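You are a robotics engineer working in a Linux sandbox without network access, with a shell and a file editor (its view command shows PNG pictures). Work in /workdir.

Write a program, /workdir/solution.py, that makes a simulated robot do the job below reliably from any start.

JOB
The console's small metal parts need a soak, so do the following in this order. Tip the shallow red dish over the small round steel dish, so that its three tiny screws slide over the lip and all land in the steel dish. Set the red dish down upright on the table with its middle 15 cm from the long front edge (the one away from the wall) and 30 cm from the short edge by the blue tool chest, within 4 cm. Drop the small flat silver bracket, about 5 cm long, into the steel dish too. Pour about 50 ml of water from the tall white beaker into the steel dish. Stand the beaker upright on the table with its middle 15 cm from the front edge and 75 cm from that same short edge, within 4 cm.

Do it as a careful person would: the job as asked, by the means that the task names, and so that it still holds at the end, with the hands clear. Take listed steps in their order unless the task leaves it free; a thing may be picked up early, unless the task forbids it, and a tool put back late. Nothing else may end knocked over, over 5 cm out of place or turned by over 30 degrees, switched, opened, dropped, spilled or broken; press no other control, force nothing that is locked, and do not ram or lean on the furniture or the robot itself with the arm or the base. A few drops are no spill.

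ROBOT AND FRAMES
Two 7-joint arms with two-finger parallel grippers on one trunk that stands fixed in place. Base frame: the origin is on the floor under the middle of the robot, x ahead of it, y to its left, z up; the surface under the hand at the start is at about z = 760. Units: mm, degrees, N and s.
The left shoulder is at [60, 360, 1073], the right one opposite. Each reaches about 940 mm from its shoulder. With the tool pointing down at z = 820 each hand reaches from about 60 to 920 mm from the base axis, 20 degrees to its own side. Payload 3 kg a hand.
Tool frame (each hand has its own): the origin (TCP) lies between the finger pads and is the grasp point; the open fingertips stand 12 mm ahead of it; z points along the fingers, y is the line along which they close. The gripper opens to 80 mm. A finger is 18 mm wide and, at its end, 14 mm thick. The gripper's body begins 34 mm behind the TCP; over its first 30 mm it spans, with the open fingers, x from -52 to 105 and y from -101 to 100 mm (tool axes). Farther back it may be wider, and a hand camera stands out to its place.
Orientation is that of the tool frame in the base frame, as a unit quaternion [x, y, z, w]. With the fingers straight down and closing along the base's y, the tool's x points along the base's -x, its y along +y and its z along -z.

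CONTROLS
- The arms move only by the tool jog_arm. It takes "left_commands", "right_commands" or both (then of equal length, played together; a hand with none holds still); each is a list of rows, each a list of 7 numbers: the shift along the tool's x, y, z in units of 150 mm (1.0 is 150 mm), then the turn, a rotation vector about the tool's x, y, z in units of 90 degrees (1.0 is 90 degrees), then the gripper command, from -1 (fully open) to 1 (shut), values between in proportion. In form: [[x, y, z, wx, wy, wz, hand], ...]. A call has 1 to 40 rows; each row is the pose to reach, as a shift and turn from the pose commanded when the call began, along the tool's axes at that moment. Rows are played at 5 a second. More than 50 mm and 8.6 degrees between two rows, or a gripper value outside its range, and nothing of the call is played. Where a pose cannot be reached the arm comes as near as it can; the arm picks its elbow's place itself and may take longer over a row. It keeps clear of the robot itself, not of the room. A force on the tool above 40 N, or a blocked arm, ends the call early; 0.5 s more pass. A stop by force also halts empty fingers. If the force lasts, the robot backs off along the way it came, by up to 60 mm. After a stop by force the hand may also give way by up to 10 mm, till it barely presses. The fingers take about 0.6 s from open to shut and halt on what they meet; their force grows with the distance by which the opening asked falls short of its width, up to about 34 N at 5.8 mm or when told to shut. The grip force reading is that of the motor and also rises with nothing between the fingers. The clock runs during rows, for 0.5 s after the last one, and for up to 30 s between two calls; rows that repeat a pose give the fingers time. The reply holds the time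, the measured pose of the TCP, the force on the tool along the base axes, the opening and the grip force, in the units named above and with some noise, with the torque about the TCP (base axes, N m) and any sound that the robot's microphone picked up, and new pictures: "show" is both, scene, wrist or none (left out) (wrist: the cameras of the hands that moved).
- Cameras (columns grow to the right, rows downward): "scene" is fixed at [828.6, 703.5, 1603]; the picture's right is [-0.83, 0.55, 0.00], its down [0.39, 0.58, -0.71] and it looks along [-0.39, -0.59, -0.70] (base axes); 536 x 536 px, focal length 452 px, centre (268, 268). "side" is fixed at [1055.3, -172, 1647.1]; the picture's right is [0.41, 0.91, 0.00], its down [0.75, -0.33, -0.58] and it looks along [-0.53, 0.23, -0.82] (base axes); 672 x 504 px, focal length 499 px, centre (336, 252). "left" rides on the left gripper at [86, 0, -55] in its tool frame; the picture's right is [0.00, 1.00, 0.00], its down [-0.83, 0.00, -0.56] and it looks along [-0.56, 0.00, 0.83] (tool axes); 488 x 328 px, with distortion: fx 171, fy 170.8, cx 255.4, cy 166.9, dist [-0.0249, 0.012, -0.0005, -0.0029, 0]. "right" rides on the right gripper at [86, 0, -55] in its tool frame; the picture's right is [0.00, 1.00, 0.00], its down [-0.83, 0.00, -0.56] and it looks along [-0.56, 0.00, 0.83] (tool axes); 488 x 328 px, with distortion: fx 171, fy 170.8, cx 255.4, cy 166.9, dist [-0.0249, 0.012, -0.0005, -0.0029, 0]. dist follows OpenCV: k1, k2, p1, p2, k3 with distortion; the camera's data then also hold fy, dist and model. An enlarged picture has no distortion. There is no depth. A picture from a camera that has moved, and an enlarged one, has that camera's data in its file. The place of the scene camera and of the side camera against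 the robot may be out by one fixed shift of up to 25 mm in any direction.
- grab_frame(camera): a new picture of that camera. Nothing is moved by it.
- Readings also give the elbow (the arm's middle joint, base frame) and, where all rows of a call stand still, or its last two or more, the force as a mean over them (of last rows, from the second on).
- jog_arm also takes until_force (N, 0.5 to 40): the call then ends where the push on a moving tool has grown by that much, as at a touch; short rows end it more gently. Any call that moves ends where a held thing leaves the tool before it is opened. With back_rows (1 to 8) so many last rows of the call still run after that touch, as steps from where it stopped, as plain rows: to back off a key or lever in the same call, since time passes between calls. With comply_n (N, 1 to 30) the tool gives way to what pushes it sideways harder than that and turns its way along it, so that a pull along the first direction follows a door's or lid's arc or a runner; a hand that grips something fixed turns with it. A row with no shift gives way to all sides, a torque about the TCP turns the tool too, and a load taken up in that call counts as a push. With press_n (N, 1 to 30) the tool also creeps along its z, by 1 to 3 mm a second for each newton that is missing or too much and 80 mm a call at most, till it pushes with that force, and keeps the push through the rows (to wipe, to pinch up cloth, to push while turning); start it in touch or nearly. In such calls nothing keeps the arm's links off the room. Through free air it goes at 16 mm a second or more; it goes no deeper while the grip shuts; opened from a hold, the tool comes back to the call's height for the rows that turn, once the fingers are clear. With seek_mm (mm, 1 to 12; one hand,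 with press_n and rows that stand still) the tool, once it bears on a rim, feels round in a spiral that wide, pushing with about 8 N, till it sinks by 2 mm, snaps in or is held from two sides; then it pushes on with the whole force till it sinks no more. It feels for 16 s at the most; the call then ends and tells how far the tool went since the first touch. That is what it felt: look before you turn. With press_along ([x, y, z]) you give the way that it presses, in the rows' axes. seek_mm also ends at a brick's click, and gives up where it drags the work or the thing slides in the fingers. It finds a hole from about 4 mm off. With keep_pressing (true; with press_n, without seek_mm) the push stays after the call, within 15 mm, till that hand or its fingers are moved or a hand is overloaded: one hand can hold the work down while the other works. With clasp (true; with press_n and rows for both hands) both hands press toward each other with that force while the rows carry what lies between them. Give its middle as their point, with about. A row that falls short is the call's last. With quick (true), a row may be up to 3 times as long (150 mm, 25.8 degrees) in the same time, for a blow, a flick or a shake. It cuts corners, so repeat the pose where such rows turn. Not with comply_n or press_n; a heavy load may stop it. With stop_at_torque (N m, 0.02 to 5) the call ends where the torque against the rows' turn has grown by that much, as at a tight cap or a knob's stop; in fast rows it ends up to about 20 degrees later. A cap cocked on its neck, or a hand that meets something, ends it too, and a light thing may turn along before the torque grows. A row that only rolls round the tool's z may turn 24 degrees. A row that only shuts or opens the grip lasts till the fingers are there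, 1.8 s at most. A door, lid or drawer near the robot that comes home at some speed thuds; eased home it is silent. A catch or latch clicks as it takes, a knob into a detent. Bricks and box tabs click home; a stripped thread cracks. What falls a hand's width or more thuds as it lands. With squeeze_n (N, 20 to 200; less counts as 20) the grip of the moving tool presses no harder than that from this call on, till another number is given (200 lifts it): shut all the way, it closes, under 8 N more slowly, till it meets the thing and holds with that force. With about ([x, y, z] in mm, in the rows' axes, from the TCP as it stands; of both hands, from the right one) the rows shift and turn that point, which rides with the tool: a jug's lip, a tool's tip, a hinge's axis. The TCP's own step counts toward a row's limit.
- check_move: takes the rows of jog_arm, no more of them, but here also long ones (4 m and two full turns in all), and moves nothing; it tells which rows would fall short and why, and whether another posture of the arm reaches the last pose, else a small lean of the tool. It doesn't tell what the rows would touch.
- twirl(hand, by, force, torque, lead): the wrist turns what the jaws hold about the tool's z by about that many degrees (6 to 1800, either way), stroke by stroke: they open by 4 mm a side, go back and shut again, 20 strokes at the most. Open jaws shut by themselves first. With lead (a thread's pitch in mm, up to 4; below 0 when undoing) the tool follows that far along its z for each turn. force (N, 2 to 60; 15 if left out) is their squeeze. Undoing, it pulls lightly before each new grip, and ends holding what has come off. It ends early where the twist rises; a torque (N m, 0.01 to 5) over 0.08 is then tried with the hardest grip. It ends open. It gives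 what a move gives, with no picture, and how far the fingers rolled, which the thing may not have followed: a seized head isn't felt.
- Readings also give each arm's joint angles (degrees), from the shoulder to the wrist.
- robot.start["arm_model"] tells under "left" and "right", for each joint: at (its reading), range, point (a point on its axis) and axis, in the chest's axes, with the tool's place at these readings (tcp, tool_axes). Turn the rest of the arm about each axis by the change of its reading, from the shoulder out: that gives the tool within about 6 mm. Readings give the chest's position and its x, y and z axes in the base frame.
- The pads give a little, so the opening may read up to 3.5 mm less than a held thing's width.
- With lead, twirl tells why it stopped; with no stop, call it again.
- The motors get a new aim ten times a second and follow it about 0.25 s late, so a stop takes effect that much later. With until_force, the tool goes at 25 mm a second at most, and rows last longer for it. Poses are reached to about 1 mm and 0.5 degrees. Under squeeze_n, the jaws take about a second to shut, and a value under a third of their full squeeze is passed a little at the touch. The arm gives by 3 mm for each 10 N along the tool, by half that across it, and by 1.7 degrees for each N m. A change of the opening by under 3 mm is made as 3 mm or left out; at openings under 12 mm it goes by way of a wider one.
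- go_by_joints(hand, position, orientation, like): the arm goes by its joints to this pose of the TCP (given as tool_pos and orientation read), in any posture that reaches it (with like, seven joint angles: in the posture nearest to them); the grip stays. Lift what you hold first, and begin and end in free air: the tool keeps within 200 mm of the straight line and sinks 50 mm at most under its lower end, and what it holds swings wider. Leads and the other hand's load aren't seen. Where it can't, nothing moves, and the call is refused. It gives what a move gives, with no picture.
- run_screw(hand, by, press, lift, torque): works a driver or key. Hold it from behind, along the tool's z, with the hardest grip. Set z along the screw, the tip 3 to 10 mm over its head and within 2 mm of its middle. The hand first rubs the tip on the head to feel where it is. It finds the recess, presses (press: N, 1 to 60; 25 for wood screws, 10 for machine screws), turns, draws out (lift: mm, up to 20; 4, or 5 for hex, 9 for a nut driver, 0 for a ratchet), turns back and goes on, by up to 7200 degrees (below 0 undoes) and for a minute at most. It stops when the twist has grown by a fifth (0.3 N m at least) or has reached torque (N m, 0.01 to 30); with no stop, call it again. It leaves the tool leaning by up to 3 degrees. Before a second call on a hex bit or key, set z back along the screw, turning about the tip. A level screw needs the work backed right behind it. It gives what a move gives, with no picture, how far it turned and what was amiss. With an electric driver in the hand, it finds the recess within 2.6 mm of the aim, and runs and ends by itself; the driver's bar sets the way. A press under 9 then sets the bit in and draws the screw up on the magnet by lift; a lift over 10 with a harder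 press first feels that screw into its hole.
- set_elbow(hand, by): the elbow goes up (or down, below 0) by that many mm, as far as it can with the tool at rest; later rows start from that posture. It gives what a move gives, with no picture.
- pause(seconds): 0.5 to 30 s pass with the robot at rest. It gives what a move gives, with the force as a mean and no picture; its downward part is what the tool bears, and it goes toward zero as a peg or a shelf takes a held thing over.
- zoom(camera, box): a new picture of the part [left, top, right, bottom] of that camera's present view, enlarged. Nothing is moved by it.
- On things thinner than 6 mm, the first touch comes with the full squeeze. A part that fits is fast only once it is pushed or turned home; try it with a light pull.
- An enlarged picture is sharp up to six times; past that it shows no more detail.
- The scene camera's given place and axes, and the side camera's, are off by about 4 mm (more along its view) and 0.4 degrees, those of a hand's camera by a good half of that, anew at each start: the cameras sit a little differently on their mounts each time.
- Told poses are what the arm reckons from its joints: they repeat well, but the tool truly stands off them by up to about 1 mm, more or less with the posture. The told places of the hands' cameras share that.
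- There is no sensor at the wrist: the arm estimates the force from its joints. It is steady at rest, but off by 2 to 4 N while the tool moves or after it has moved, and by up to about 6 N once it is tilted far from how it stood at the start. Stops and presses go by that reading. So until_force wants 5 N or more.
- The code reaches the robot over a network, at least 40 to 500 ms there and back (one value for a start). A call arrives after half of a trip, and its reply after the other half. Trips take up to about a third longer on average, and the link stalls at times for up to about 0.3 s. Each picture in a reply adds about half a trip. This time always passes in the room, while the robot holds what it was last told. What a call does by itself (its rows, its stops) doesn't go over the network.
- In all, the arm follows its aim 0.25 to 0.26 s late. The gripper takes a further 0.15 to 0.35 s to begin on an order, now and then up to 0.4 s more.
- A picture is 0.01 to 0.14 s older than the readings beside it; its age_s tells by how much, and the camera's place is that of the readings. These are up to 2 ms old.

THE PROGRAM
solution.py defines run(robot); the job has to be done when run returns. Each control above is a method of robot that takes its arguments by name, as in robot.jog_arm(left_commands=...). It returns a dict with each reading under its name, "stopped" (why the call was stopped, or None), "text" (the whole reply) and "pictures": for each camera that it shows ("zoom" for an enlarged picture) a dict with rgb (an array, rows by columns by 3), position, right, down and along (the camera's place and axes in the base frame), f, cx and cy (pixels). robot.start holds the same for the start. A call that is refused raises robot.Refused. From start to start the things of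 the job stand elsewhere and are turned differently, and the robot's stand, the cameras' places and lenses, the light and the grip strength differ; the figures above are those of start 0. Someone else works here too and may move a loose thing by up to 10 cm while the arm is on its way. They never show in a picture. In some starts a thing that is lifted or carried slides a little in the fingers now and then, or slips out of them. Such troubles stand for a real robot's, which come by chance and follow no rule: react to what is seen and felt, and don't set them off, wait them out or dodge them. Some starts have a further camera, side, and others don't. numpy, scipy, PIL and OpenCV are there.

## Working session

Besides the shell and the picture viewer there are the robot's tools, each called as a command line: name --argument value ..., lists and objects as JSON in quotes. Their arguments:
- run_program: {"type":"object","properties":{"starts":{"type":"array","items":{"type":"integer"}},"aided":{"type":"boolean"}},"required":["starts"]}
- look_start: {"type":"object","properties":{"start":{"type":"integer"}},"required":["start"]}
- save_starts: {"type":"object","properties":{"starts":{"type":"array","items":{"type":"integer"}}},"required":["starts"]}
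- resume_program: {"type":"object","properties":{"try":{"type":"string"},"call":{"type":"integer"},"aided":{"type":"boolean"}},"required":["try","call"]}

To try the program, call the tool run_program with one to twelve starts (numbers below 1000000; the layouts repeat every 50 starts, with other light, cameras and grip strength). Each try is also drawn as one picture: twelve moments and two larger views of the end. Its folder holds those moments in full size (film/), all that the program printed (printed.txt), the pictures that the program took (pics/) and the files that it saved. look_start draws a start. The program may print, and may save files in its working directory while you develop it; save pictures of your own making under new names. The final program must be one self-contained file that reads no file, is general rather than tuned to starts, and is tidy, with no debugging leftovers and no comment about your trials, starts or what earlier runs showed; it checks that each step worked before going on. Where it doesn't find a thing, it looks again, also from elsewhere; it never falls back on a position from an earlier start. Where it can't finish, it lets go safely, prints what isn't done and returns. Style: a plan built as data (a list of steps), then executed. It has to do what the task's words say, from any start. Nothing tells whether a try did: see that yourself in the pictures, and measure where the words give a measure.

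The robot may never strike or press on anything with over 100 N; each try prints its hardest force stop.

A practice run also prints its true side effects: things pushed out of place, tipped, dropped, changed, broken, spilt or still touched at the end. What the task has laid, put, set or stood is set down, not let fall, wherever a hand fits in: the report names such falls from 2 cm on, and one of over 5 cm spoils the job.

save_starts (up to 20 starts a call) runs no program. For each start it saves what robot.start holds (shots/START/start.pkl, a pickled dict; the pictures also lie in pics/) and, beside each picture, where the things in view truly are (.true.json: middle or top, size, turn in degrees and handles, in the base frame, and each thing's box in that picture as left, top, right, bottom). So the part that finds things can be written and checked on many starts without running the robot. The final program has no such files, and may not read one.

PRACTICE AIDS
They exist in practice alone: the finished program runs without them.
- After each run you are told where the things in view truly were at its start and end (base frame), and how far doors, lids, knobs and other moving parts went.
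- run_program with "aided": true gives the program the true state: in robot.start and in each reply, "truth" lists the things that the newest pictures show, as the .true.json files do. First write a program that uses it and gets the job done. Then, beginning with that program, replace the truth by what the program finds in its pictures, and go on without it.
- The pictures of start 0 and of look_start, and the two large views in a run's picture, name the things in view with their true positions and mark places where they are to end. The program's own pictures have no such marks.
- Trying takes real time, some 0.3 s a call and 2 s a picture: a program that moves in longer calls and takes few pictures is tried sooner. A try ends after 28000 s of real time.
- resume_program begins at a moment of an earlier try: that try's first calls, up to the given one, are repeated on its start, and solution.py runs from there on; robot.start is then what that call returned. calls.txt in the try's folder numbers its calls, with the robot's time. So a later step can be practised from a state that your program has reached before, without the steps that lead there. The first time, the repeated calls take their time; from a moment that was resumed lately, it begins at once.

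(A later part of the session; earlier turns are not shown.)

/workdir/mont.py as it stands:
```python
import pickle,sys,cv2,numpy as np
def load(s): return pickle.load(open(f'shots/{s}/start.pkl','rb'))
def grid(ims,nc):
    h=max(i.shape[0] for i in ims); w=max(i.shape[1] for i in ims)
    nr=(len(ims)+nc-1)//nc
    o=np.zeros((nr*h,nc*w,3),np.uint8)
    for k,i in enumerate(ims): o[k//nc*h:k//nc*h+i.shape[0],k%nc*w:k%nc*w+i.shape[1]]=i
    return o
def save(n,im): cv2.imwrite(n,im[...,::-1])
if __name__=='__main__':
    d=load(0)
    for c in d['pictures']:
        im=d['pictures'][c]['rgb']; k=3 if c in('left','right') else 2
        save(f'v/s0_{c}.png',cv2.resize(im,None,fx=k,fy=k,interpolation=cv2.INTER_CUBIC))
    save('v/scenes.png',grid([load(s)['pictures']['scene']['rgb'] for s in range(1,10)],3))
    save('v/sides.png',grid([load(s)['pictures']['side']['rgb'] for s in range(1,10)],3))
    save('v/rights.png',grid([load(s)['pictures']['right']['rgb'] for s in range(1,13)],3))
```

View /workdir/v/a.png

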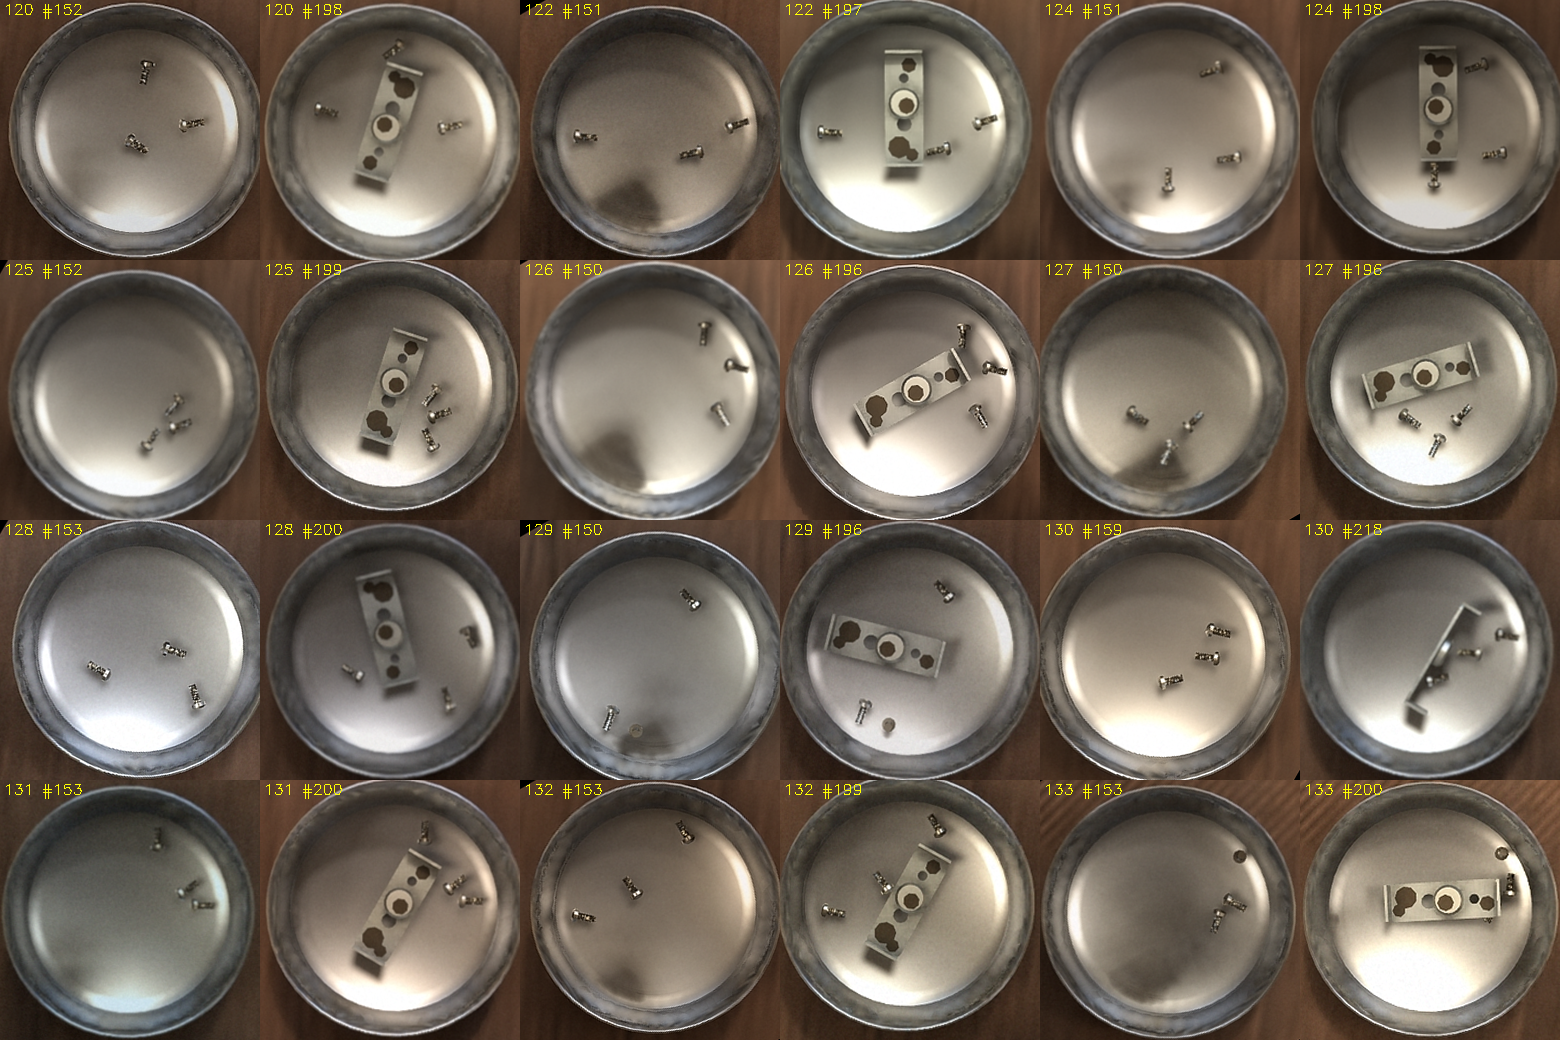

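run_program --starts '[134,135,136,138,139,162,163,164,165,166,167,171]' --aided false

```text
start 134: the program ran to its end; ended at 275 s after 232 calls; force stops 0; side effects: none; picture: runs/050_start134/film.png
truly, at the start (base frame, mm): screw dish middle [690.0, -140.0, 770.0], turned -90.0 degrees; steel rinse dish middle [330.0, -23.0, 778.0], turned -29.0 degrees; work table middle [730.0, 300.0, 383.0], turned -90.0 degrees; drive bracket middle [554.0, -1.0, 765.0], turned -11.0 degrees; water beaker middle [383.0, 353.0, 825.0], turned -39.0 degrees; alcohol bottle cap middle [524.0, 222.0, 924.0], turned -89.0 degrees; flux bottle nozzle cap middle [530.0, 284.0, 857.0], turned -90.0 degrees; yellow jumper wire middle [718.0, 327.0, 835.0]; soldering station power key middle [640.0, -222.0, 846.0], slid to -0.0 (shut 0.0, open 2.0); isopropyl alcohol bottle middle [524.0, 222.0, 844.0], turned -89.0 degrees; temperature dial middle [682.0, -274.0, 853.0], turned to -120.0 degrees (shut -120.0, open 120.0); red jumper wire middle [722.0, 316.0, 829.0]; black jumper wire middle [724.0, 323.0, 830.0]; brown jumper wire middle [728.0, 327.0, 828.0]; green jumper wire middle [716.0, 313.0, 822.0]; flux bottle middle [530.0, 284.0, 803.0], turned -90.0 degrees
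truly, at the end (base frame, mm): screw dish middle [366.0, -271.0, 770.0], turned -88.0 degrees; steel rinse dish middle [330.0, -23.0, 778.0], turned -29.0 degrees; work table middle [730.0, 300.0, 383.0], turned -90.0 degrees; drive bracket middle [332.0, -22.0, 769.0], turned -25.0 degrees; water beaker middle [365.0, 181.0, 825.0], turned -53.0 degrees; alcohol bottle cap middle [524.0, 222.0, 924.0], turned -89.0 degrees; flux bottle nozzle cap middle [530.0, 284.0, 857.0], turned -90.0 degrees; brass wool middle [620.0, -460.0, 782.0], slid to -0.0 (shut 0.0, open 12.0); flux bottle middle [530.0, 284.0, 803.0], turned -90.0 degrees; brass wool tip cleaner middle [620.0, -460.0, 774.0], turned -90.0 degrees; soldering iron middle [657.0, -365.0, 800.0], turned 0.0 degrees; isopropyl alcohol bottle middle [524.0, 222.0, 844.0], turned -89.0 degrees; resistor bundle middle [607.0, 393.0, 765.0], turned -88.0 degrees; programmer board middle [711.0, 405.0, 814.0], turned 82.0 degrees; resistor box lid middle [669.0, 385.0, 791.0], turned to -0.0 degrees (shut 0.0, open 105.0); temperature dial middle [682.0, -274.0, 853.0], turned to -120.0 degrees (shut -120.0, open 120.0)
truly, parts that move: soldering station power key slides from 0 (shut) to 2 (open) mm: -0 at the start, -0 to -0 on the way, -0 at the end; temperature dial turns from -120 (shut) to 120 (open) degrees: -120 at the start, -120 to -120 on the way, -120 at the end; cooling fan rotor turns from 0 (shut) to 360 (open) degrees: -0 at the start, -0 to -0 on the way, -0 at the end; brass wool slides from 0 (shut) to 12 (open) mm: -0 at the start, -0 to -0 on the way, -0 at the end; resistor box lid turns from 0 (shut) to 105 (open) degrees: -0 at the start, -0 to -0 on the way, -0 at the end; fume extractor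 key slides from 0 (shut) to 2 (open) mm: -0 at the start, -0 to -0 on the way, -0 at the end; near box latch turns from 0 (shut) to 90 (open) degrees: -0 at the start, -0 to -0 on the way, -0 at the end
Poured: 49 ml have left the beaker.

start 135: the program ran to its end; ended at 306 s after 253 calls; force stops 0; side effects: none; picture: runs/050_start135/film.png
truly, at the start (base frame, mm): screw dish middle [740.0, -140.0, 770.0], turned -90.0 degrees; steel rinse dish middle [540.0, -16.0, 778.0], turned 125.0 degrees; work table middle [780.0, 300.0, 383.0], turned -90.0 degrees; drive bracket middle [656.0, 15.0, 765.0], turned -16.0 degrees; water beaker middle [486.0, 383.0, 825.0], turned -96.0 degrees; alcohol bottle cap middle [574.0, 222.0, 924.0], turned -88.0 degrees; flux bottle nozzle cap middle [580.0, 284.0, 857.0], turned -90.0 degrees; isopropyl alcohol bottle middle [574.0, 222.0, 844.0], turned -88.0 degrees; soldering station power key middle [690.0, -222.0, 846.0], slid to -0.0 (shut 0.0, open 2.0); flux bottle middle [580.0, 284.0, 803.0], turned -90.0 degrees; temperature dial middle [732.0, -274.0, 853.0], turned to -120.0 degrees (shut -120.0, open 120.0); console front cover middle [630.0, 201.0, 785.0], turned -90.0 degrees; soldering iron lead middle [580.0, -256.0, 769.0]; soldering station middle [720.0, -250.0, 802.0], turned -90.0 degrees; cooling fan rotor middle [725.0, 163.0, 813.0], turned to -0.0 degrees (shut 0.0, open 360.0); yellow jumper wire middle [768.0, 327.0, 835.0]
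truly, at the end (base frame, mm): screw dish middle [422.0, -272.0, 770.0], turned -76.0 degrees; steel rinse dish middle [540.0, -16.0, 778.0], turned 125.0 degrees; work table middle [780.0, 300.0, 383.0], turned -90.0 degrees; drive bracket middle [541.0, -16.0, 769.0], turned -17.0 degrees; water beaker middle [421.0, 180.0, 825.0], turned -97.0 degrees; alcohol bottle cap middle [574.0, 222.0, 924.0], turned -88.0 degrees; flux bottle nozzle cap middle [580.0, 284.0, 857.0], turned -90.0 degrees; flux bottle middle [580.0, 284.0, 803.0], turned -90.0 degrees; brass wool middle [670.0, -460.0, 782.0], slid to -0.0 (shut 0.0, open 12.0); isopropyl alcohol bottle middle [574.0, 222.0, 844.0], turned -88.0 degrees; brass wool tip cleaner middle [670.0, -460.0, 774.0], turned -90.0 degrees; soldering iron middle [707.0, -365.0, 800.0], turned 0.0 degrees; resistor bundle middle [656.0, 393.0, 765.0], turned -88.0 degrees; resistor box lid middle [718.0, 385.0, 791.0], turned to -0.0 degrees (shut 0.0, open 105.0)
truly, parts that move: soldering station power key slides from 0 (shut) to 2 (open) mm: -0 at the start, -0 to -0 on the way, -0 at the end; temperature dial turns from -120 (shut) to 120 (open) degrees: -120 at the start, -120 to -120 on the way, -120 at the end; cooling fan rotor turns from 0 (shut) to 360 (open) degrees: -0 at the start, -0 to -0 on the way, -0 at the end; brass wool slides from 0 (shut) to 12 (open) mm: -0 at the start, -0 to -0 on the way, -0 at the end; resistor box lid turns from 0 (shut) to 105 (open) degrees: -0 at the start, -0 to -0 on the way, -0 at the end; fume extractor key slides from 0 (shut) to 2 (open) mm: -0 at the start, -0 to -0 on the way, -0 at the end; near box latch turns from 0 (shut) to 90 (open) degrees: -0 at the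 start, -0 to -0 on the way, -0 at the end
Could not drop the bracket into the steel dish yet: the bracket is no longer at its place
Poured: 50 ml have left the beaker.

start 136: the program ran to its end; ended at 340 s after 232 calls; force stops 0; side effects: none; picture: runs/050_start136/film.png
truly, at the start (base frame, mm): screw dish middle [790.0, -140.0, 770.0], turned -90.0 degrees; steel rinse dish middle [556.0, -66.0, 778.0], turned 53.0 degrees; work table middle [830.0, 300.0, 383.0], turned -90.0 degrees; drive bracket middle [674.0, 5.0, 765.0], turned -165.0 degrees; water beaker middle [554.0, 81.0, 825.0], turned 42.0 degrees; alcohol bottle cap middle [624.0, 222.0, 924.0], turned -89.0 degrees; flux bottle nozzle cap middle [630.0, 284.0, 857.0], turned -90.0 degrees; isopropyl alcohol bottle middle [624.0, 222.0, 844.0], turned -89.0 degrees; flux bottle middle [630.0, 284.0, 803.0], turned -90.0 degrees; soldering station power key middle [740.0, -222.0, 846.0], slid to -0.0 (shut 0.0, open 2.0); console front cover middle [680.0, 201.0, 785.0], turned -90.0 degrees; soldering iron lead middle [630.0, -256.0, 769.0]; temperature dial middle [782.0, -274.0, 853.0], turned to -120.0 degrees (shut -120.0, open 120.0); cooling fan rotor middle [775.0, 163.0, 813.0], turned to -0.0 degrees (shut 0.0, open 360.0); yellow jumper wire middle [818.0, 327.0, 835.0]; red jumper wire middle [822.0, 316.0, 829.0]
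truly, at the end (base frame, mm): screw dish middle [468.0, -270.0, 770.0], turned -48.0 degrees; steel rinse dish middle [556.0, -66.0, 778.0], turned 53.0 degrees; work table middle [830.0, 300.0, 383.0], turned -90.0 degrees; drive bracket middle [554.0, -69.0, 769.0], turned -163.0 degrees; water beaker middle [467.0, 183.0, 825.0], turned 41.0 degrees; alcohol bottle cap middle [624.0, 222.0, 924.0], turned -89.0 degrees; flux bottle nozzle cap middle [630.0, 284.0, 857.0], turned -90.0 degrees; flux bottle middle [630.0, 284.0, 803.0], turned -90.0 degrees; isopropyl alcohol bottle middle [624.0, 222.0, 844.0], turned -89.0 degrees; brass wool middle [720.0, -460.0, 782.0], slid to -0.0 (shut 0.0, open 12.0)
truly, parts that move: soldering station power key slides from 0 (shut) to 2 (open) mm: -0 at the start, -0 to -0 on the way, -0 at the end; temperature dial turns from -120 (shut) to 120 (open) degrees: -120 at the start, -120 to -120 on the way, -120 at the end; cooling fan rotor turns from 0 (shut) to 360 (open) degrees: -0 at the start, -0 to -0 on the way, -0 at the end; resistor box lid turns from 0 (shut) to 105 (open) degrees: -0 at the start, -0 to -0 on the way, -0 at the end; brass wool slides from 0 (shut) to 12 (open) mm: -0 at the start, -0 to -0 on the way, -0 at the end; fume extractor key slides from 0 (shut) to 2 (open) mm: -0 at the start, -0 to -0 on the way, -0 at the end
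Poured: 47 ml have left the beaker.

start 138: the program ran to its end; ended at 386 s after 232 calls; force stops 0; side effects: none; picture: runs/050_start138/film.png
truly, at the start (base frame, mm): screw dish middle [790.0, -140.0, 770.0], turned -90.0 degrees; steel rinse dish middle [514.0, 33.0, 778.0], turned 36.0 degrees; work table middle [830.0, 300.0, 383.0], turned -90.0 degrees; drive bracket middle [665.0, 5.0, 765.0], turned 155.0 degrees; water beaker middle [417.0, 415.0, 825.0], turned 44.0 degrees; soldering station power key middle [740.0, -222.0, 846.0], slid to -0.0 (shut 0.0, open 2.0); alcohol bottle cap middle [624.0, 222.0, 924.0], turned -89.0 degrees; temperature dial middle [782.0, -274.0, 853.0], turned to -120.0 degrees (shut -120.0, open 120.0); flux bottle nozzle cap middle [630.0, 284.0, 857.0], turned -90.0 degrees; practice board middle [705.0, -95.0, 770.0], turned -90.0 degrees; soldering iron lead middle [630.0, -256.0, 769.0]; soldering station middle [770.0, -250.0, 802.0], turned -90.0 degrees; isopropyl alcohol bottle middle [624.0, 222.0, 844.0], turned -89.0 degrees; flux bottle middle [630.0, 284.0, 803.0], turned -90.0 degrees; soldering iron middle [757.0, -365.0, 800.0], turned 0.0 degrees; yellow jumper wire middle [818.0, 327.0, 835.0]
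truly, at the end (base frame, mm): screw dish middle [470.0, -272.0, 770.0], turned -94.0 degrees; steel rinse dish middle [514.0, 33.0, 778.0], turned 36.0 degrees; work table middle [830.0, 300.0, 383.0], turned -90.0 degrees; drive bracket middle [512.0, 36.0, 769.0], turned 111.0 degrees; water beaker middle [471.0, 182.0, 825.0], turned 46.0 degrees; alcohol bottle cap middle [624.0, 222.0, 924.0], turned -89.0 degrees; flux bottle nozzle cap middle [630.0, 284.0, 857.0], turned -90.0 degrees; flux bottle middle [630.0, 284.0, 803.0], turned -90.0 degrees; isopropyl alcohol bottle middle [624.0, 222.0, 844.0], turned -89.0 degrees; brass wool middle [720.0, -460.0, 782.0], slid to -0.0 (shut 0.0, open 12.0)
truly, parts that move: soldering station power key slides from 0 (shut) to 2 (open) mm: -0 at the start, -0 to -0 on the way, -0 at the end; temperature dial turns from -120 (shut) to 120 (open) degrees: -120 at the start, -120 to -120 on the way, -120 at the end; resistor box lid turns from 0 (shut) to 105 (open) degrees: -0 at the start, -0 to -0 on the way, -0 at the end; cooling fan rotor turns from 0 (shut) to 360 (open) degrees: -0 at the start, -0 to -0 on the way, -0 at the end; brass wool slides from 0 (shut) to 12 (open) mm: -0 at the start, -0 to -0 on the way, -0 at the end; fume extractor key slides from 0 (shut) to 2 (open) mm: -0 at the start, -0 to -0 on the way, -0 at the end; near box latch turns from 0 (shut) to 90 (open) degrees: -0 at the start, -0 to -0 on the way, -0 at the end
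Poured: 46 ml have left the beaker.

start 139: the program ran to its end; ended at 310 s after 254 calls; force stops 0; side effects: none; picture: runs/050_start139/film.png
truly, at the start (base frame, mm): screw dish middle [690.0, -140.0, 770.0], turned -90.0 degrees; steel rinse dish middle [459.0, -30.0, 778.0], turned 139.0 degrees; work table middle [730.0, 300.0, 383.0], turned -90.0 degrees; drive bracket middle [519.0, 91.0, 765.0], turned 63.0 degrees; water beaker middle [478.0, 518.0, 825.0], turned -34.0 degrees; alcohol bottle cap middle [524.0, 222.0, 924.0], turned -89.0 degrees; soldering station power key middle [640.0, -222.0, 846.0], slid to -0.0 (shut 0.0, open 2.0); temperature dial middle [682.0, -274.0, 853.0], turned to -120.0 degrees (shut -120.0, open 120.0); practice board middle [605.0, -95.0, 770.0], turned -90.0 degrees; soldering station middle [670.0, -250.0, 802.0], turned -90.0 degrees; flux bottle nozzle cap middle [530.0, 284.0, 857.0], turned -90.0 degrees; soldering iron lead middle [530.0, -256.0, 769.0]; isopropyl alcohol bottle middle [524.0, 222.0, 844.0], turned -89.0 degrees; yellow jumper wire middle [718.0, 327.0, 835.0]; red jumper wire middle [722.0, 316.0, 829.0]; black jumper wire middle [724.0, 323.0, 830.0]
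truly, at the end (base frame, mm): screw dish middle [369.0, -270.0, 770.0], turned -86.0 degrees; steel rinse dish middle [459.0, -30.0, 778.0], turned 139.0 degrees; work table middle [730.0, 300.0, 383.0], turned -90.0 degrees; drive bracket middle [457.0, -31.0, 769.0], turned -107.0 degrees; water beaker middle [369.0, 183.0, 825.0], turned -30.0 degrees; alcohol bottle cap middle [524.0, 222.0, 924.0], turned -89.0 degrees; flux bottle nozzle cap middle [530.0, 284.0, 857.0], turned -90.0 degrees; brass wool middle [620.0, -460.0, 782.0], slid to -0.0 (shut 0.0, open 12.0); flux bottle middle [530.0, 284.0, 803.0], turned -90.0 degrees; near box latch middle [624.0, 441.0, 778.0], turned to -0.0 degrees (shut 0.0, open 90.0); brass wool tip cleaner middle [620.0, -460.0, 774.0], turned -90.0 degrees; soldering iron middle [657.0, -365.0, 800.0], turned 0.0 degrees; isopropyl alcohol bottle middle [524.0, 222.0, 844.0], turned -89.0 degrees; resistor bundle middle [607.0, 393.0, 765.0], turned -88.0 degrees; programmer board middle [711.0, 405.0, 814.0], turned 82.0 degrees; resistor box lid middle [669.0, 385.0, 791.0], turned to -0.0 degrees (shut 0.0, open 105.0)
truly, parts that move: soldering station power key slides from 0 (shut) to 2 (open) mm: -0 at the start, -0 to -0 on the way, -0 at the end; temperature dial turns from -120 (shut) to 120 (open) degrees: -120 at the start, -120 to -120 on the way, -120 at the end; cooling fan rotor turns from 0 (shut) to 360 (open) degrees: -0 at the start, -0 to -0 on the way, -0 at the end; brass wool slides from 0 (shut) to 12 (open) mm: -0 at the start, -0 to -0 on the way, -0 at the end; near box latch turns from 0 (shut) to 90 (open) degrees: -0 at the start, -0 to -0 on the way, -0 at the end; resistor box lid turns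 from 0 (shut) to 105 (open) degrees: -0 at the start, -0 to -0 on the way, -0 at the end; fume extractor key slides from 0 (shut) to 2 (open) mm: -0 at the start, -0 to -0 on the way, -0 at the end; far box latch turns from 0 (shut) to 90 (open) degrees: -0 at the start, -0 to -0 on the way, -0 at the end
Could not drop the bracket into the steel dish yet: the fingers missed the bracket
Poured: 46 ml have left the beaker.

start 162: the program ran to its end; ended at 307 s after 232 calls; force stops 0; side effects: none; picture: runs/050_start162/film.png
truly, at the start (base frame, mm): screw dish middle [740.0, -140.0, 770.0], turned -90.0 degrees; steel rinse dish middle [418.0, 26.0, 778.0], turned -146.0 degrees; work table middle [780.0, 300.0, 383.0], turned -90.0 degrees; drive bracket middle [588.0, -18.0, 765.0], turned -53.0 degrees; water beaker middle [324.0, 399.0, 825.0], turned 174.0 degrees; alcohol bottle cap middle [574.0, 222.0, 924.0], turned -89.0 degrees; flux bottle nozzle cap middle [580.0, 284.0, 857.0], turned -90.0 degrees; isopropyl alcohol bottle middle [574.0, 222.0, 844.0], turned -89.0 degrees; flux bottle middle [580.0, 284.0, 803.0], turned -90.0 degrees; soldering station power key middle [690.0, -222.0, 846.0], slid to -0.0 (shut 0.0, open 2.0); console front cover middle [630.0, 201.0, 785.0], turned -90.0 degrees; temperature dial middle [732.0, -274.0, 853.0], turned to -120.0 degrees (shut -120.0, open 120.0); yellow jumper wire middle [768.0, 327.0, 835.0]; red jumper wire middle [772.0, 316.0, 829.0]; cooling fan rotor middle [725.0, 163.0, 813.0], turned to -0.0 degrees (shut 0.0, open 360.0); green jumper wire middle [766.0, 313.0, 822.0]
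truly, at the end (base frame, mm): screw dish middle [413.0, -272.0, 770.0], turned -61.0 degrees; steel rinse dish middle [418.0, 26.0, 778.0], turned -146.0 degrees; work table middle [780.0, 300.0, 383.0], turned -90.0 degrees; drive bracket middle [413.0, 32.0, 769.0], turned -46.0 degrees; water beaker middle [414.0, 181.0, 825.0], turned 173.0 degrees; alcohol bottle cap middle [574.0, 222.0, 924.0], turned -89.0 degrees; flux bottle nozzle cap middle [580.0, 284.0, 857.0], turned -90.0 degrees; flux bottle middle [580.0, 284.0, 803.0], turned -90.0 degrees; brass wool middle [670.0, -460.0, 782.0], slid to -0.0 (shut 0.0, open 12.0); isopropyl alcohol bottle middle [574.0, 222.0, 844.0], turned -89.0 degrees; brass wool tip cleaner middle [670.0, -460.0, 774.0], turned -90.0 degrees; soldering iron middle [707.0, -365.0, 800.0], turned 0.0 degrees; resistor bundle middle [657.0, 393.0, 765.0], turned -88.0 degrees
truly, parts that move: soldering station power key slides from 0 (shut) to 2 (open) mm: -0 at the start, -0 to -0 on the way, -0 at the end; temperature dial turns from -120 (shut) to 120 (open) degrees: -120 at the start, -120 to -120 on the way, -120 at the end; cooling fan rotor turns from 0 (shut) to 360 (open) degrees: -0 at the start, -0 to -0 on the way, -0 at the end; brass wool slides from 0 (shut) to 12 (open) mm: -0 at the start, -0 to -0 on the way, -0 at the end; resistor box lid turns from 0 (shut) to 105 (open) degrees: -0 at the start, -0 to -0 on the way, -0 at the end
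Poured: 51 ml have left the beaker.

start 163: the program ran to its end; ended at 278 s after 235 calls; force stops 0; side effects: none; picture: runs/050_start163/film.png
truly, at the start (base frame, mm): screw dish middle [840.0, -240.0, 770.0], turned -90.0 degrees; steel rinse dish middle [502.0, -210.0, 778.0], turned 20.0 degrees; work table middle [880.0, 200.0, 383.0], turned -90.0 degrees; drive bracket middle [730.0, -78.0, 765.0], turned 94.0 degrees; water beaker middle [416.0, 429.0, 825.0], turned -129.0 degrees; alcohol bottle cap middle [674.0, 122.0, 924.0], turned -89.0 degrees; flux bottle nozzle cap middle [680.0, 184.0, 857.0], turned -90.0 degrees; isopropyl alcohol bottle middle [674.0, 122.0, 844.0], turned -89.0 degrees; flux bottle middle [680.0, 184.0, 803.0], turned -90.0 degrees; console front cover middle [730.0, 101.0, 785.0], turned -90.0 degrees; yellow jumper wire middle [868.0, 227.0, 835.0]; red jumper wire middle [872.0, 216.0, 829.0]; black jumper wire middle [874.0, 223.0, 830.0]; green jumper wire middle [866.0, 213.0, 822.0]; cooling fan rotor middle [825.0, 63.0, 813.0], turned to -0.0 degrees (shut 0.0, open 360.0); brown jumper wire middle [878.0, 227.0, 828.0]
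truly, at the end (base frame, mm): screw dish middle [515.0, -368.0, 770.0], turned -59.0 degrees; steel rinse dish middle [502.0, -210.0, 778.0], turned 20.0 degrees; work table middle [880.0, 200.0, 383.0], turned -90.0 degrees; drive bracket middle [502.0, -203.0, 772.0], turned 87.0 degrees; water beaker middle [516.0, 85.0, 825.0], turned -159.0 degrees
truly, parts that move: cooling fan rotor turns from 0 (shut) to 360 (open) degrees: -0 at the start, -0 to -0 on the way, -0 at the end; resistor box lid turns from 0 (shut) to 105 (open) degrees: -0 at the start, -0 to -0 on the way, -0 at the end; soldering station power key slides from 0 (shut) to 2 (open) mm: -0 at the start, -0 to -0 on the way, -0 at the end; temperature dial turns from -120 (shut) to 120 (open) degrees: -120 at the start, -120 to -120 on the way, -120 at the end; brass wool slides from 0 (shut) to 12 (open) mm: -0 at the start, -0 to -0 on the way, -0 at the end; fume extractor key slides from 0 (shut) to 2 (open) mm: -0 at the start, -0 to -0 on the way, -0 at the end; extractor rotor turns from 0 (shut) to 360 (open) degrees: -0.3 at the start, -0.3 to -0.3 on the way, -0.3 at the end
Poured: 50 ml have left the beaker.

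start 164: the program ran to its end; ended at 288 s after 232 calls; force stops 0; side effects: none; picture: runs/050_start164/film.png
truly, at the start (base frame, mm): screw dish middle [740.0, -140.0, 770.0], turned -90.0 degrees; steel rinse dish middle [523.0, -26.0, 778.0], turned -121.0 degrees; work table middle [780.0, 300.0, 383.0], turned -90.0 degrees; drive bracket middle [531.0, 80.0, 765.0], turned 139.0 degrees; water beaker middle [391.0, 465.0, 825.0], turned -119.0 degrees; alcohol bottle cap middle [574.0, 222.0, 924.0], turned -89.0 degrees; flux bottle nozzle cap middle [580.0, 284.0, 857.0], turned -90.0 degrees; isopropyl alcohol bottle middle [574.0, 222.0, 844.0], turned -89.0 degrees; soldering station power key middle [690.0, -222.0, 846.0], slid to -0.0 (shut 0.0, open 2.0); flux bottle middle [580.0, 284.0, 803.0], turned -90.0 degrees; temperature dial middle [732.0, -274.0, 853.0], turned to -120.0 degrees (shut -120.0, open 120.0); yellow jumper wire middle [768.0, 327.0, 835.0]; red jumper wire middle [772.0, 316.0, 829.0]; black jumper wire middle [774.0, 323.0, 830.0]; green jumper wire middle [766.0, 313.0, 822.0]; brown jumper wire middle [778.0, 327.0, 828.0]
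truly, at the end (base frame, mm): screw dish middle [421.0, -272.0, 770.0], turned -86.0 degrees; steel rinse dish middle [523.0, -26.0, 778.0], turned -121.0 degrees; work table middle [780.0, 300.0, 383.0], turned -90.0 degrees; drive bracket middle [523.0, -26.0, 769.0], turned 134.0 degrees; water beaker middle [420.0, 180.0, 825.0], turned -120.0 degrees; alcohol bottle cap middle [574.0, 222.0, 924.0], turned -89.0 degrees; flux bottle nozzle cap middle [580.0, 284.0, 857.0], turned -90.0 degrees; flux bottle middle [580.0, 284.0, 803.0], turned -90.0 degrees; brass wool middle [670.0, -460.0, 782.0], slid to -0.0 (shut 0.0, open 12.0); isopropyl alcohol bottle middle [574.0, 222.0, 844.0], turned -89.0 degrees; near box latch middle [674.0, 441.0, 778.0], turned to -0.0 degrees (shut 0.0, open 90.0); brass wool tip cleaner middle [670.0, -460.0, 774.0], turned -90.0 degrees; soldering iron middle [707.0, -365.0, 800.0], turned 0.0 degrees; resistor bundle middle [657.0, 393.0, 765.0], turned -88.0 degrees
truly, parts that move: soldering station power key slides from 0 (shut) to 2 (open) mm: -0 at the start, -0 to -0 on the way, -0 at the end; temperature dial turns from -120 (shut) to 120 (open) degrees: -120 at the start, -120 to -120 on the way, -120 at the end; brass wool slides from 0 (shut) to 12 (open) mm: -0 at the start, -0 to -0 on the way, -0 at the end; cooling fan rotor turns from 0 (shut) to 360 (open) degrees: -0 at the start, -0 to -0 on the way, -0 at the end; near box latch turns from 0 (shut) to 90 (open) degrees: -0 at the start, -0 to -0 on the way, -0 at the end; resistor box lid turns from 0 (shut) to 105 (open) degrees: -0 at the start, -0 to -0 on the way, -0 at the end; far box latch turns from 0 (shut) to 90 (open) degrees: -0 at the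 start, -0 to -0 on the way, -0 at the end; fume extractor key slides from 0 (shut) to 2 (open) mm: -0 at the start, -0 to -0 on the way, -0 at the end
Poured: 49 ml have left the beaker.

start 165: the program ran to its end; ended at 324 s after 236 calls; force stops 0; side effects: none; picture: runs/050_start165/film.png
truly, at the start (base frame, mm): screw dish middle [740.0, -190.0, 770.0], turned -90.0 degrees; steel rinse dish middle [389.0, -155.0, 778.0], turned -24.0 degrees; work table middle [780.0, 250.0, 383.0], turned -90.0 degrees; drive bracket middle [531.0, -27.0, 765.0], turned 64.0 degrees; water beaker middle [425.0, 194.0, 825.0], turned -163.0 degrees; alcohol bottle cap middle [574.0, 172.0, 924.0], turned -89.0 degrees; flux bottle nozzle cap middle [580.0, 234.0, 857.0], turned -90.0 degrees; isopropyl alcohol bottle middle [574.0, 172.0, 844.0], turned -89.0 degrees; soldering station power key middle [690.0, -272.0, 846.0], slid to -0.0 (shut 0.0, open 2.0); temperature dial middle [732.0, -324.0, 853.0], turned to -120.0 degrees (shut -120.0, open 120.0); soldering iron middle [707.0, -415.0, 800.0], turned 0.0 degrees; soldering iron lead middle [580.0, -306.0, 769.0]; cooling fan rotor middle [725.0, 113.0, 813.0], turned to -0.0 degrees (shut 0.0, open 360.0); console front cover middle [630.0, 151.0, 785.0], turned -90.0 degrees; flux bottle middle [580.0, 234.0, 803.0], turned -90.0 degrees; soldering station middle [720.0, -300.0, 802.0], turned -90.0 degrees
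truly, at the end (base frame, mm): screw dish middle [415.0, -317.0, 770.0], turned -139.0 degrees; steel rinse dish middle [389.0, -155.0, 778.0], turned -24.0 degrees; work table middle [780.0, 250.0, 383.0], turned -90.0 degrees; drive bracket middle [389.0, -155.0, 769.0], turned 75.0 degrees; water beaker middle [416.0, 132.0, 825.0], turned -162.0 degrees; alcohol bottle cap middle [574.0, 172.0, 924.0], turned -89.0 degrees; flux bottle nozzle cap middle [580.0, 234.0, 857.0], turned -90.0 degrees; brass wool middle [670.0, -510.0, 782.0], slid to -0.0 (shut 0.0, open 12.0); soldering iron middle [707.0, -415.0, 800.0], turned 0.0 degrees; soldering iron lead middle [580.0, -306.0, 769.0]; brass wool tip cleaner middle [670.0, -510.0, 774.0], turned -90.0 degrees; temperature dial middle [732.0, -324.0, 853.0], turned to -120.0 degrees (shut -120.0, open 120.0); soldering station power key middle [690.0, -272.0, 846.0], slid to -0.0 (shut 0.0, open 2.0); flux bottle middle [580.0, 234.0, 803.0], turned -90.0 degrees; resistor bundle middle [657.0, 343.0, 765.0], turned -88.0 degrees
truly, parts that move: soldering station power key slides from 0 (shut) to 2 (open) mm: -0 at the start, -0 to -0 on the way, -0 at the end; temperature dial turns from -120 (shut) to 120 (open) degrees: -120 at the start, -120 to -120 on the way, -120 at the end; cooling fan rotor turns from 0 (shut) to 360 (open) degrees: -0 at the start, -0 to -0 on the way, -0 at the end; brass wool slides from 0 (shut) to 12 (open) mm: -0 at the start, -0 to -0 on the way, -0 at the end; resistor box lid turns from 0 (shut) to 105 (open) degrees: -0 at the start, -0 to -0 on the way, -0 at the end; fume extractor key slides from 0 (shut) to 2 (open) mm: -0 at the start, -0 to -0 on the way, -0 at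 the end
Poured: 50 ml have left the beaker.

start 166: the program ran to its end; ended at 316 s after 233 calls; force stops 0; side effects: none; picture: runs/050_start166/film.png
truly, at the start (base frame, mm): screw dish middle [790.0, -140.0, 770.0], turned -90.0 degrees; steel rinse dish middle [581.0, -50.0, 778.0], turned 3.0 degrees; work table middle [830.0, 300.0, 383.0], turned -90.0 degrees; drive bracket middle [664.0, 18.0, 765.0], turned -66.0 degrees; water beaker middle [444.0, 395.0, 825.0], turned 168.0 degrees; alcohol bottle cap middle [624.0, 222.0, 924.0], turned -89.0 degrees; flux bottle nozzle cap middle [630.0, 284.0, 857.0], turned -90.0 degrees; isopropyl alcohol bottle middle [624.0, 222.0, 844.0], turned -89.0 degrees; soldering station power key middle [740.0, -222.0, 846.0], slid to -0.0 (shut 0.0, open 2.0); flux bottle middle [630.0, 284.0, 803.0], turned -90.0 degrees; temperature dial middle [782.0, -274.0, 853.0], turned to -120.0 degrees (shut -120.0, open 120.0); console front cover middle [680.0, 201.0, 785.0], turned -90.0 degrees; soldering iron lead middle [630.0, -256.0, 769.0]; yellow jumper wire middle [818.0, 327.0, 835.0]; red jumper wire middle [822.0, 316.0, 829.0]; soldering station middle [770.0, -250.0, 802.0], turned -90.0 degrees
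truly, at the end (base frame, mm): screw dish middle [470.0, -270.0, 770.0], turned -92.0 degrees; steel rinse dish middle [581.0, -50.0, 778.0], turned 3.0 degrees; work table middle [830.0, 300.0, 383.0], turned -90.0 degrees; drive bracket middle [577.0, -57.0, 769.0], turned -128.0 degrees; water beaker middle [470.0, 181.0, 825.0], turned 166.0 degrees; alcohol bottle cap middle [624.0, 222.0, 924.0], turned -89.0 degrees; flux bottle nozzle cap middle [630.0, 284.0, 857.0], turned -90.0 degrees; flux bottle middle [630.0, 284.0, 803.0], turned -90.0 degrees; isopropyl alcohol bottle middle [624.0, 222.0, 844.0], turned -89.0 degrees; brass wool middle [720.0, -460.0, 782.0], slid to -0.0 (shut 0.0, open 12.0)
truly, parts that move: soldering station power key slides from 0 (shut) to 2 (open) mm: -0 at the start, -0 to -0 on the way, -0 at the end; temperature dial turns from -120 (shut) to 120 (open) degrees: -120 at the start, -120 to -120 on the way, -120 at the end; cooling fan rotor turns from 0 (shut) to 360 (open) degrees: -0 at the start, -0 to -0 on the way, -0 at the end; resistor box lid turns from 0 (shut) to 105 (open) degrees: -0 at the start, -0 to -0 on the way, -0 at the end; near box latch turns from 0 (shut) to 90 (open) degrees: -0 at the start, -0 to -0 on the way, -0 at the end; far box latch turns from 0 (shut) to 90 (open) degrees: -0 at the start, -0 to -0 on the way, -0 at the end; brass wool slides from 0 (shut) to 12 (open) mm: -0 at the start, -0 to -0 on the way, -0 at the end; fume extractor key slides from 0 (shut) to 2 (open) mm: -0 at the start, -0 to -0 on the way, -0 at the end
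Poured: 54 ml have left the beaker.

start 167: the program ran to its end; ended at 310 s after 236 calls; force stops 0; side effects: none; picture: runs/050_start167/film.png
truly, at the start (base frame, mm): screw dish middle [790.0, -140.0, 770.0], turned -90.0 degrees; steel rinse dish middle [578.0, -64.0, 778.0], turned 29.0 degrees; work table middle [830.0, 300.0, 383.0], turned -90.0 degrees; drive bracket middle [653.0, 35.0, 765.0], turned 70.0 degrees; water beaker middle [495.0, 271.0, 825.0], turned 42.0 degrees; alcohol bottle cap middle [624.0, 222.0, 924.0], turned -89.0 degrees; soldering station power key middle [740.0, -222.0, 846.0], slid to -0.0 (shut 0.0, open 2.0); temperature dial middle [782.0, -274.0, 853.0], turned to -120.0 degrees (shut -120.0, open 120.0); soldering iron lead middle [630.0, -256.0, 769.0]; soldering station middle [770.0, -250.0, 802.0], turned -90.0 degrees; soldering iron middle [757.0, -365.0, 800.0], turned 0.0 degrees; flux bottle nozzle cap middle [630.0, 284.0, 857.0], turned -90.0 degrees; isopropyl alcohol bottle middle [624.0, 222.0, 844.0], turned -89.0 degrees; soldering iron stand middle [750.0, -365.0, 783.0], turned -90.0 degrees; practice board middle [705.0, -95.0, 770.0], turned -90.0 degrees; brass wool middle [720.0, -460.0, 782.0], slid to -0.0 (shut 0.0, open 12.0)
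truly, at the end (base frame, mm): screw dish middle [471.0, -275.0, 770.0], turned -89.0 degrees; steel rinse dish middle [578.0, -64.0, 778.0], turned 29.0 degrees; work table middle [830.0, 300.0, 383.0], turned -90.0 degrees; drive bracket middle [584.0, -60.0, 769.0], turned 40.0 degrees; water beaker middle [469.0, 179.0, 825.0], turned 51.0 degrees; alcohol bottle cap middle [624.0, 222.0, 924.0], turned -89.0 degrees; flux bottle nozzle cap middle [630.0, 284.0, 857.0], turned -90.0 degrees; flux bottle middle [630.0, 284.0, 803.0], turned -90.0 degrees; isopropyl alcohol bottle middle [624.0, 222.0, 844.0], turned -89.0 degrees; brass wool middle [720.0, -460.0, 782.0], slid to -0.0 (shut 0.0, open 12.0)
truly, parts that move: soldering station power key slides from 0 (shut) to 2 (open) mm: -0 at the start, -0 to -0 on the way, -0 at the end; temperature dial turns from -120 (shut) to 120 (open) degrees: -120 at the start, -120 to -120 on the way, -120 at the end; brass wool slides from 0 (shut) to 12 (open) mm: -0 at the start, -0 to -0 on the way, -0 at the end; cooling fan rotor turns from 0 (shut) to 360 (open) degrees: -0 at the start, -0 to -0 on the way, -0 at the end; resistor box lid turns from 0 (shut) to 105 (open) degrees: -0 at the start, -0 to -0 on the way, -0 at the end; fume extractor key slides from 0 (shut) to 2 (open) mm: -0 at the start, -0 to -0 on the way, -0 at the end
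Poured: 44 ml have left the beaker.

start 171: the program ran to its end; ended at 275 s after 232 calls; force stops 0; side effects: none; picture: runs/050_start171/film.png
truly, at the start (base frame, mm): screw dish middle [790.0, -190.0, 770.0], turned -90.0 degrees; steel rinse dish middle [487.0, -28.0, 778.0], turned -157.0 degrees; work table middle [830.0, 250.0, 383.0], turned -90.0 degrees; drive bracket middle [653.0, -32.0, 765.0], turned 180.0 degrees; water beaker middle [601.0, 365.0, 825.0], turned 40.0 degrees; alcohol bottle cap middle [624.0, 172.0, 924.0], turned -89.0 degrees; flux bottle nozzle cap middle [630.0, 234.0, 857.0], turned -90.0 degrees; isopropyl alcohol bottle middle [624.0, 172.0, 844.0], turned -89.0 degrees; flux bottle middle [630.0, 234.0, 803.0], turned -90.0 degrees; soldering station power key middle [740.0, -272.0, 846.0], slid to -0.0 (shut 0.0, open 2.0); soldering iron lead middle [630.0, -306.0, 769.0]; console front cover middle [680.0, 151.0, 785.0], turned -90.0 degrees; temperature dial middle [782.0, -324.0, 853.0], turned to -120.0 degrees (shut -120.0, open 120.0); yellow jumper wire middle [818.0, 277.0, 835.0]; cooling fan rotor middle [775.0, 113.0, 813.0], turned to -0.0 degrees (shut 0.0, open 360.0); red jumper wire middle [822.0, 266.0, 829.0]
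truly, at the end (base frame, mm): screw dish middle [466.0, -322.0, 770.0], turned -94.0 degrees; steel rinse dish middle [487.0, -28.0, 778.0], turned -157.0 degrees; work table middle [830.0, 250.0, 383.0], turned -90.0 degrees; drive bracket middle [488.0, -39.0, 771.0], turned 174.0 degrees; water beaker middle [466.0, 131.0, 825.0], turned 40.0 degrees; alcohol bottle cap middle [624.0, 172.0, 924.0], turned -89.0 degrees; flux bottle nozzle cap middle [630.0, 234.0, 857.0], turned -90.0 degrees; soldering iron lead middle [630.0, -306.0, 769.0]; brass wool middle [720.0, -510.0, 782.0], slid to -0.0 (shut 0.0, open 12.0)
truly, parts that move: soldering station power key slides from 0 (shut) to 2 (open) mm: -0 at the start, -0 to -0 on the way, -0 at the end; temperature dial turns from -120 (shut) to 120 (open) degrees: -120 at the start, -120 to -120 on the way, -120 at the end; cooling fan rotor turns from 0 (shut) to 360 (open) degrees: -0 at the start, -0 to -0 on the way, -0 at the end; near box latch turns from 0 (shut) to 90 (open) degrees: -0 at the start, -0 to -0 on the way, -0 at the end; resistor box lid turns from 0 (shut) to 105 (open) degrees: -0 at the start, -0 to -0 on the way, -0 at the end; brass wool slides from 0 (shut) to 12 (open) mm: -0 at the start, -0 to -0 on the way, -0 at the end; fume extractor key slides from 0 (shut) to 2 (open) mm: -0 at the start, -0 to -0 on the way, -0 at the end; far box latch turns from 0 (shut) to 90 (open) degrees: -0 at the start, -0 to -0 on the way, -0 at the end
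Poured: 51 ml have left the beaker.
```

```bash
cd /workdir && python ck.py 050 134:330,-23 135:540,-16 136:556,-66 138:514,33 139:459,-30 162:418,26 163:502,-210 164:523,-26 165:389,-155 166:581,-50 167:578,-64 171:487,-28
```

```text
(no output)
```

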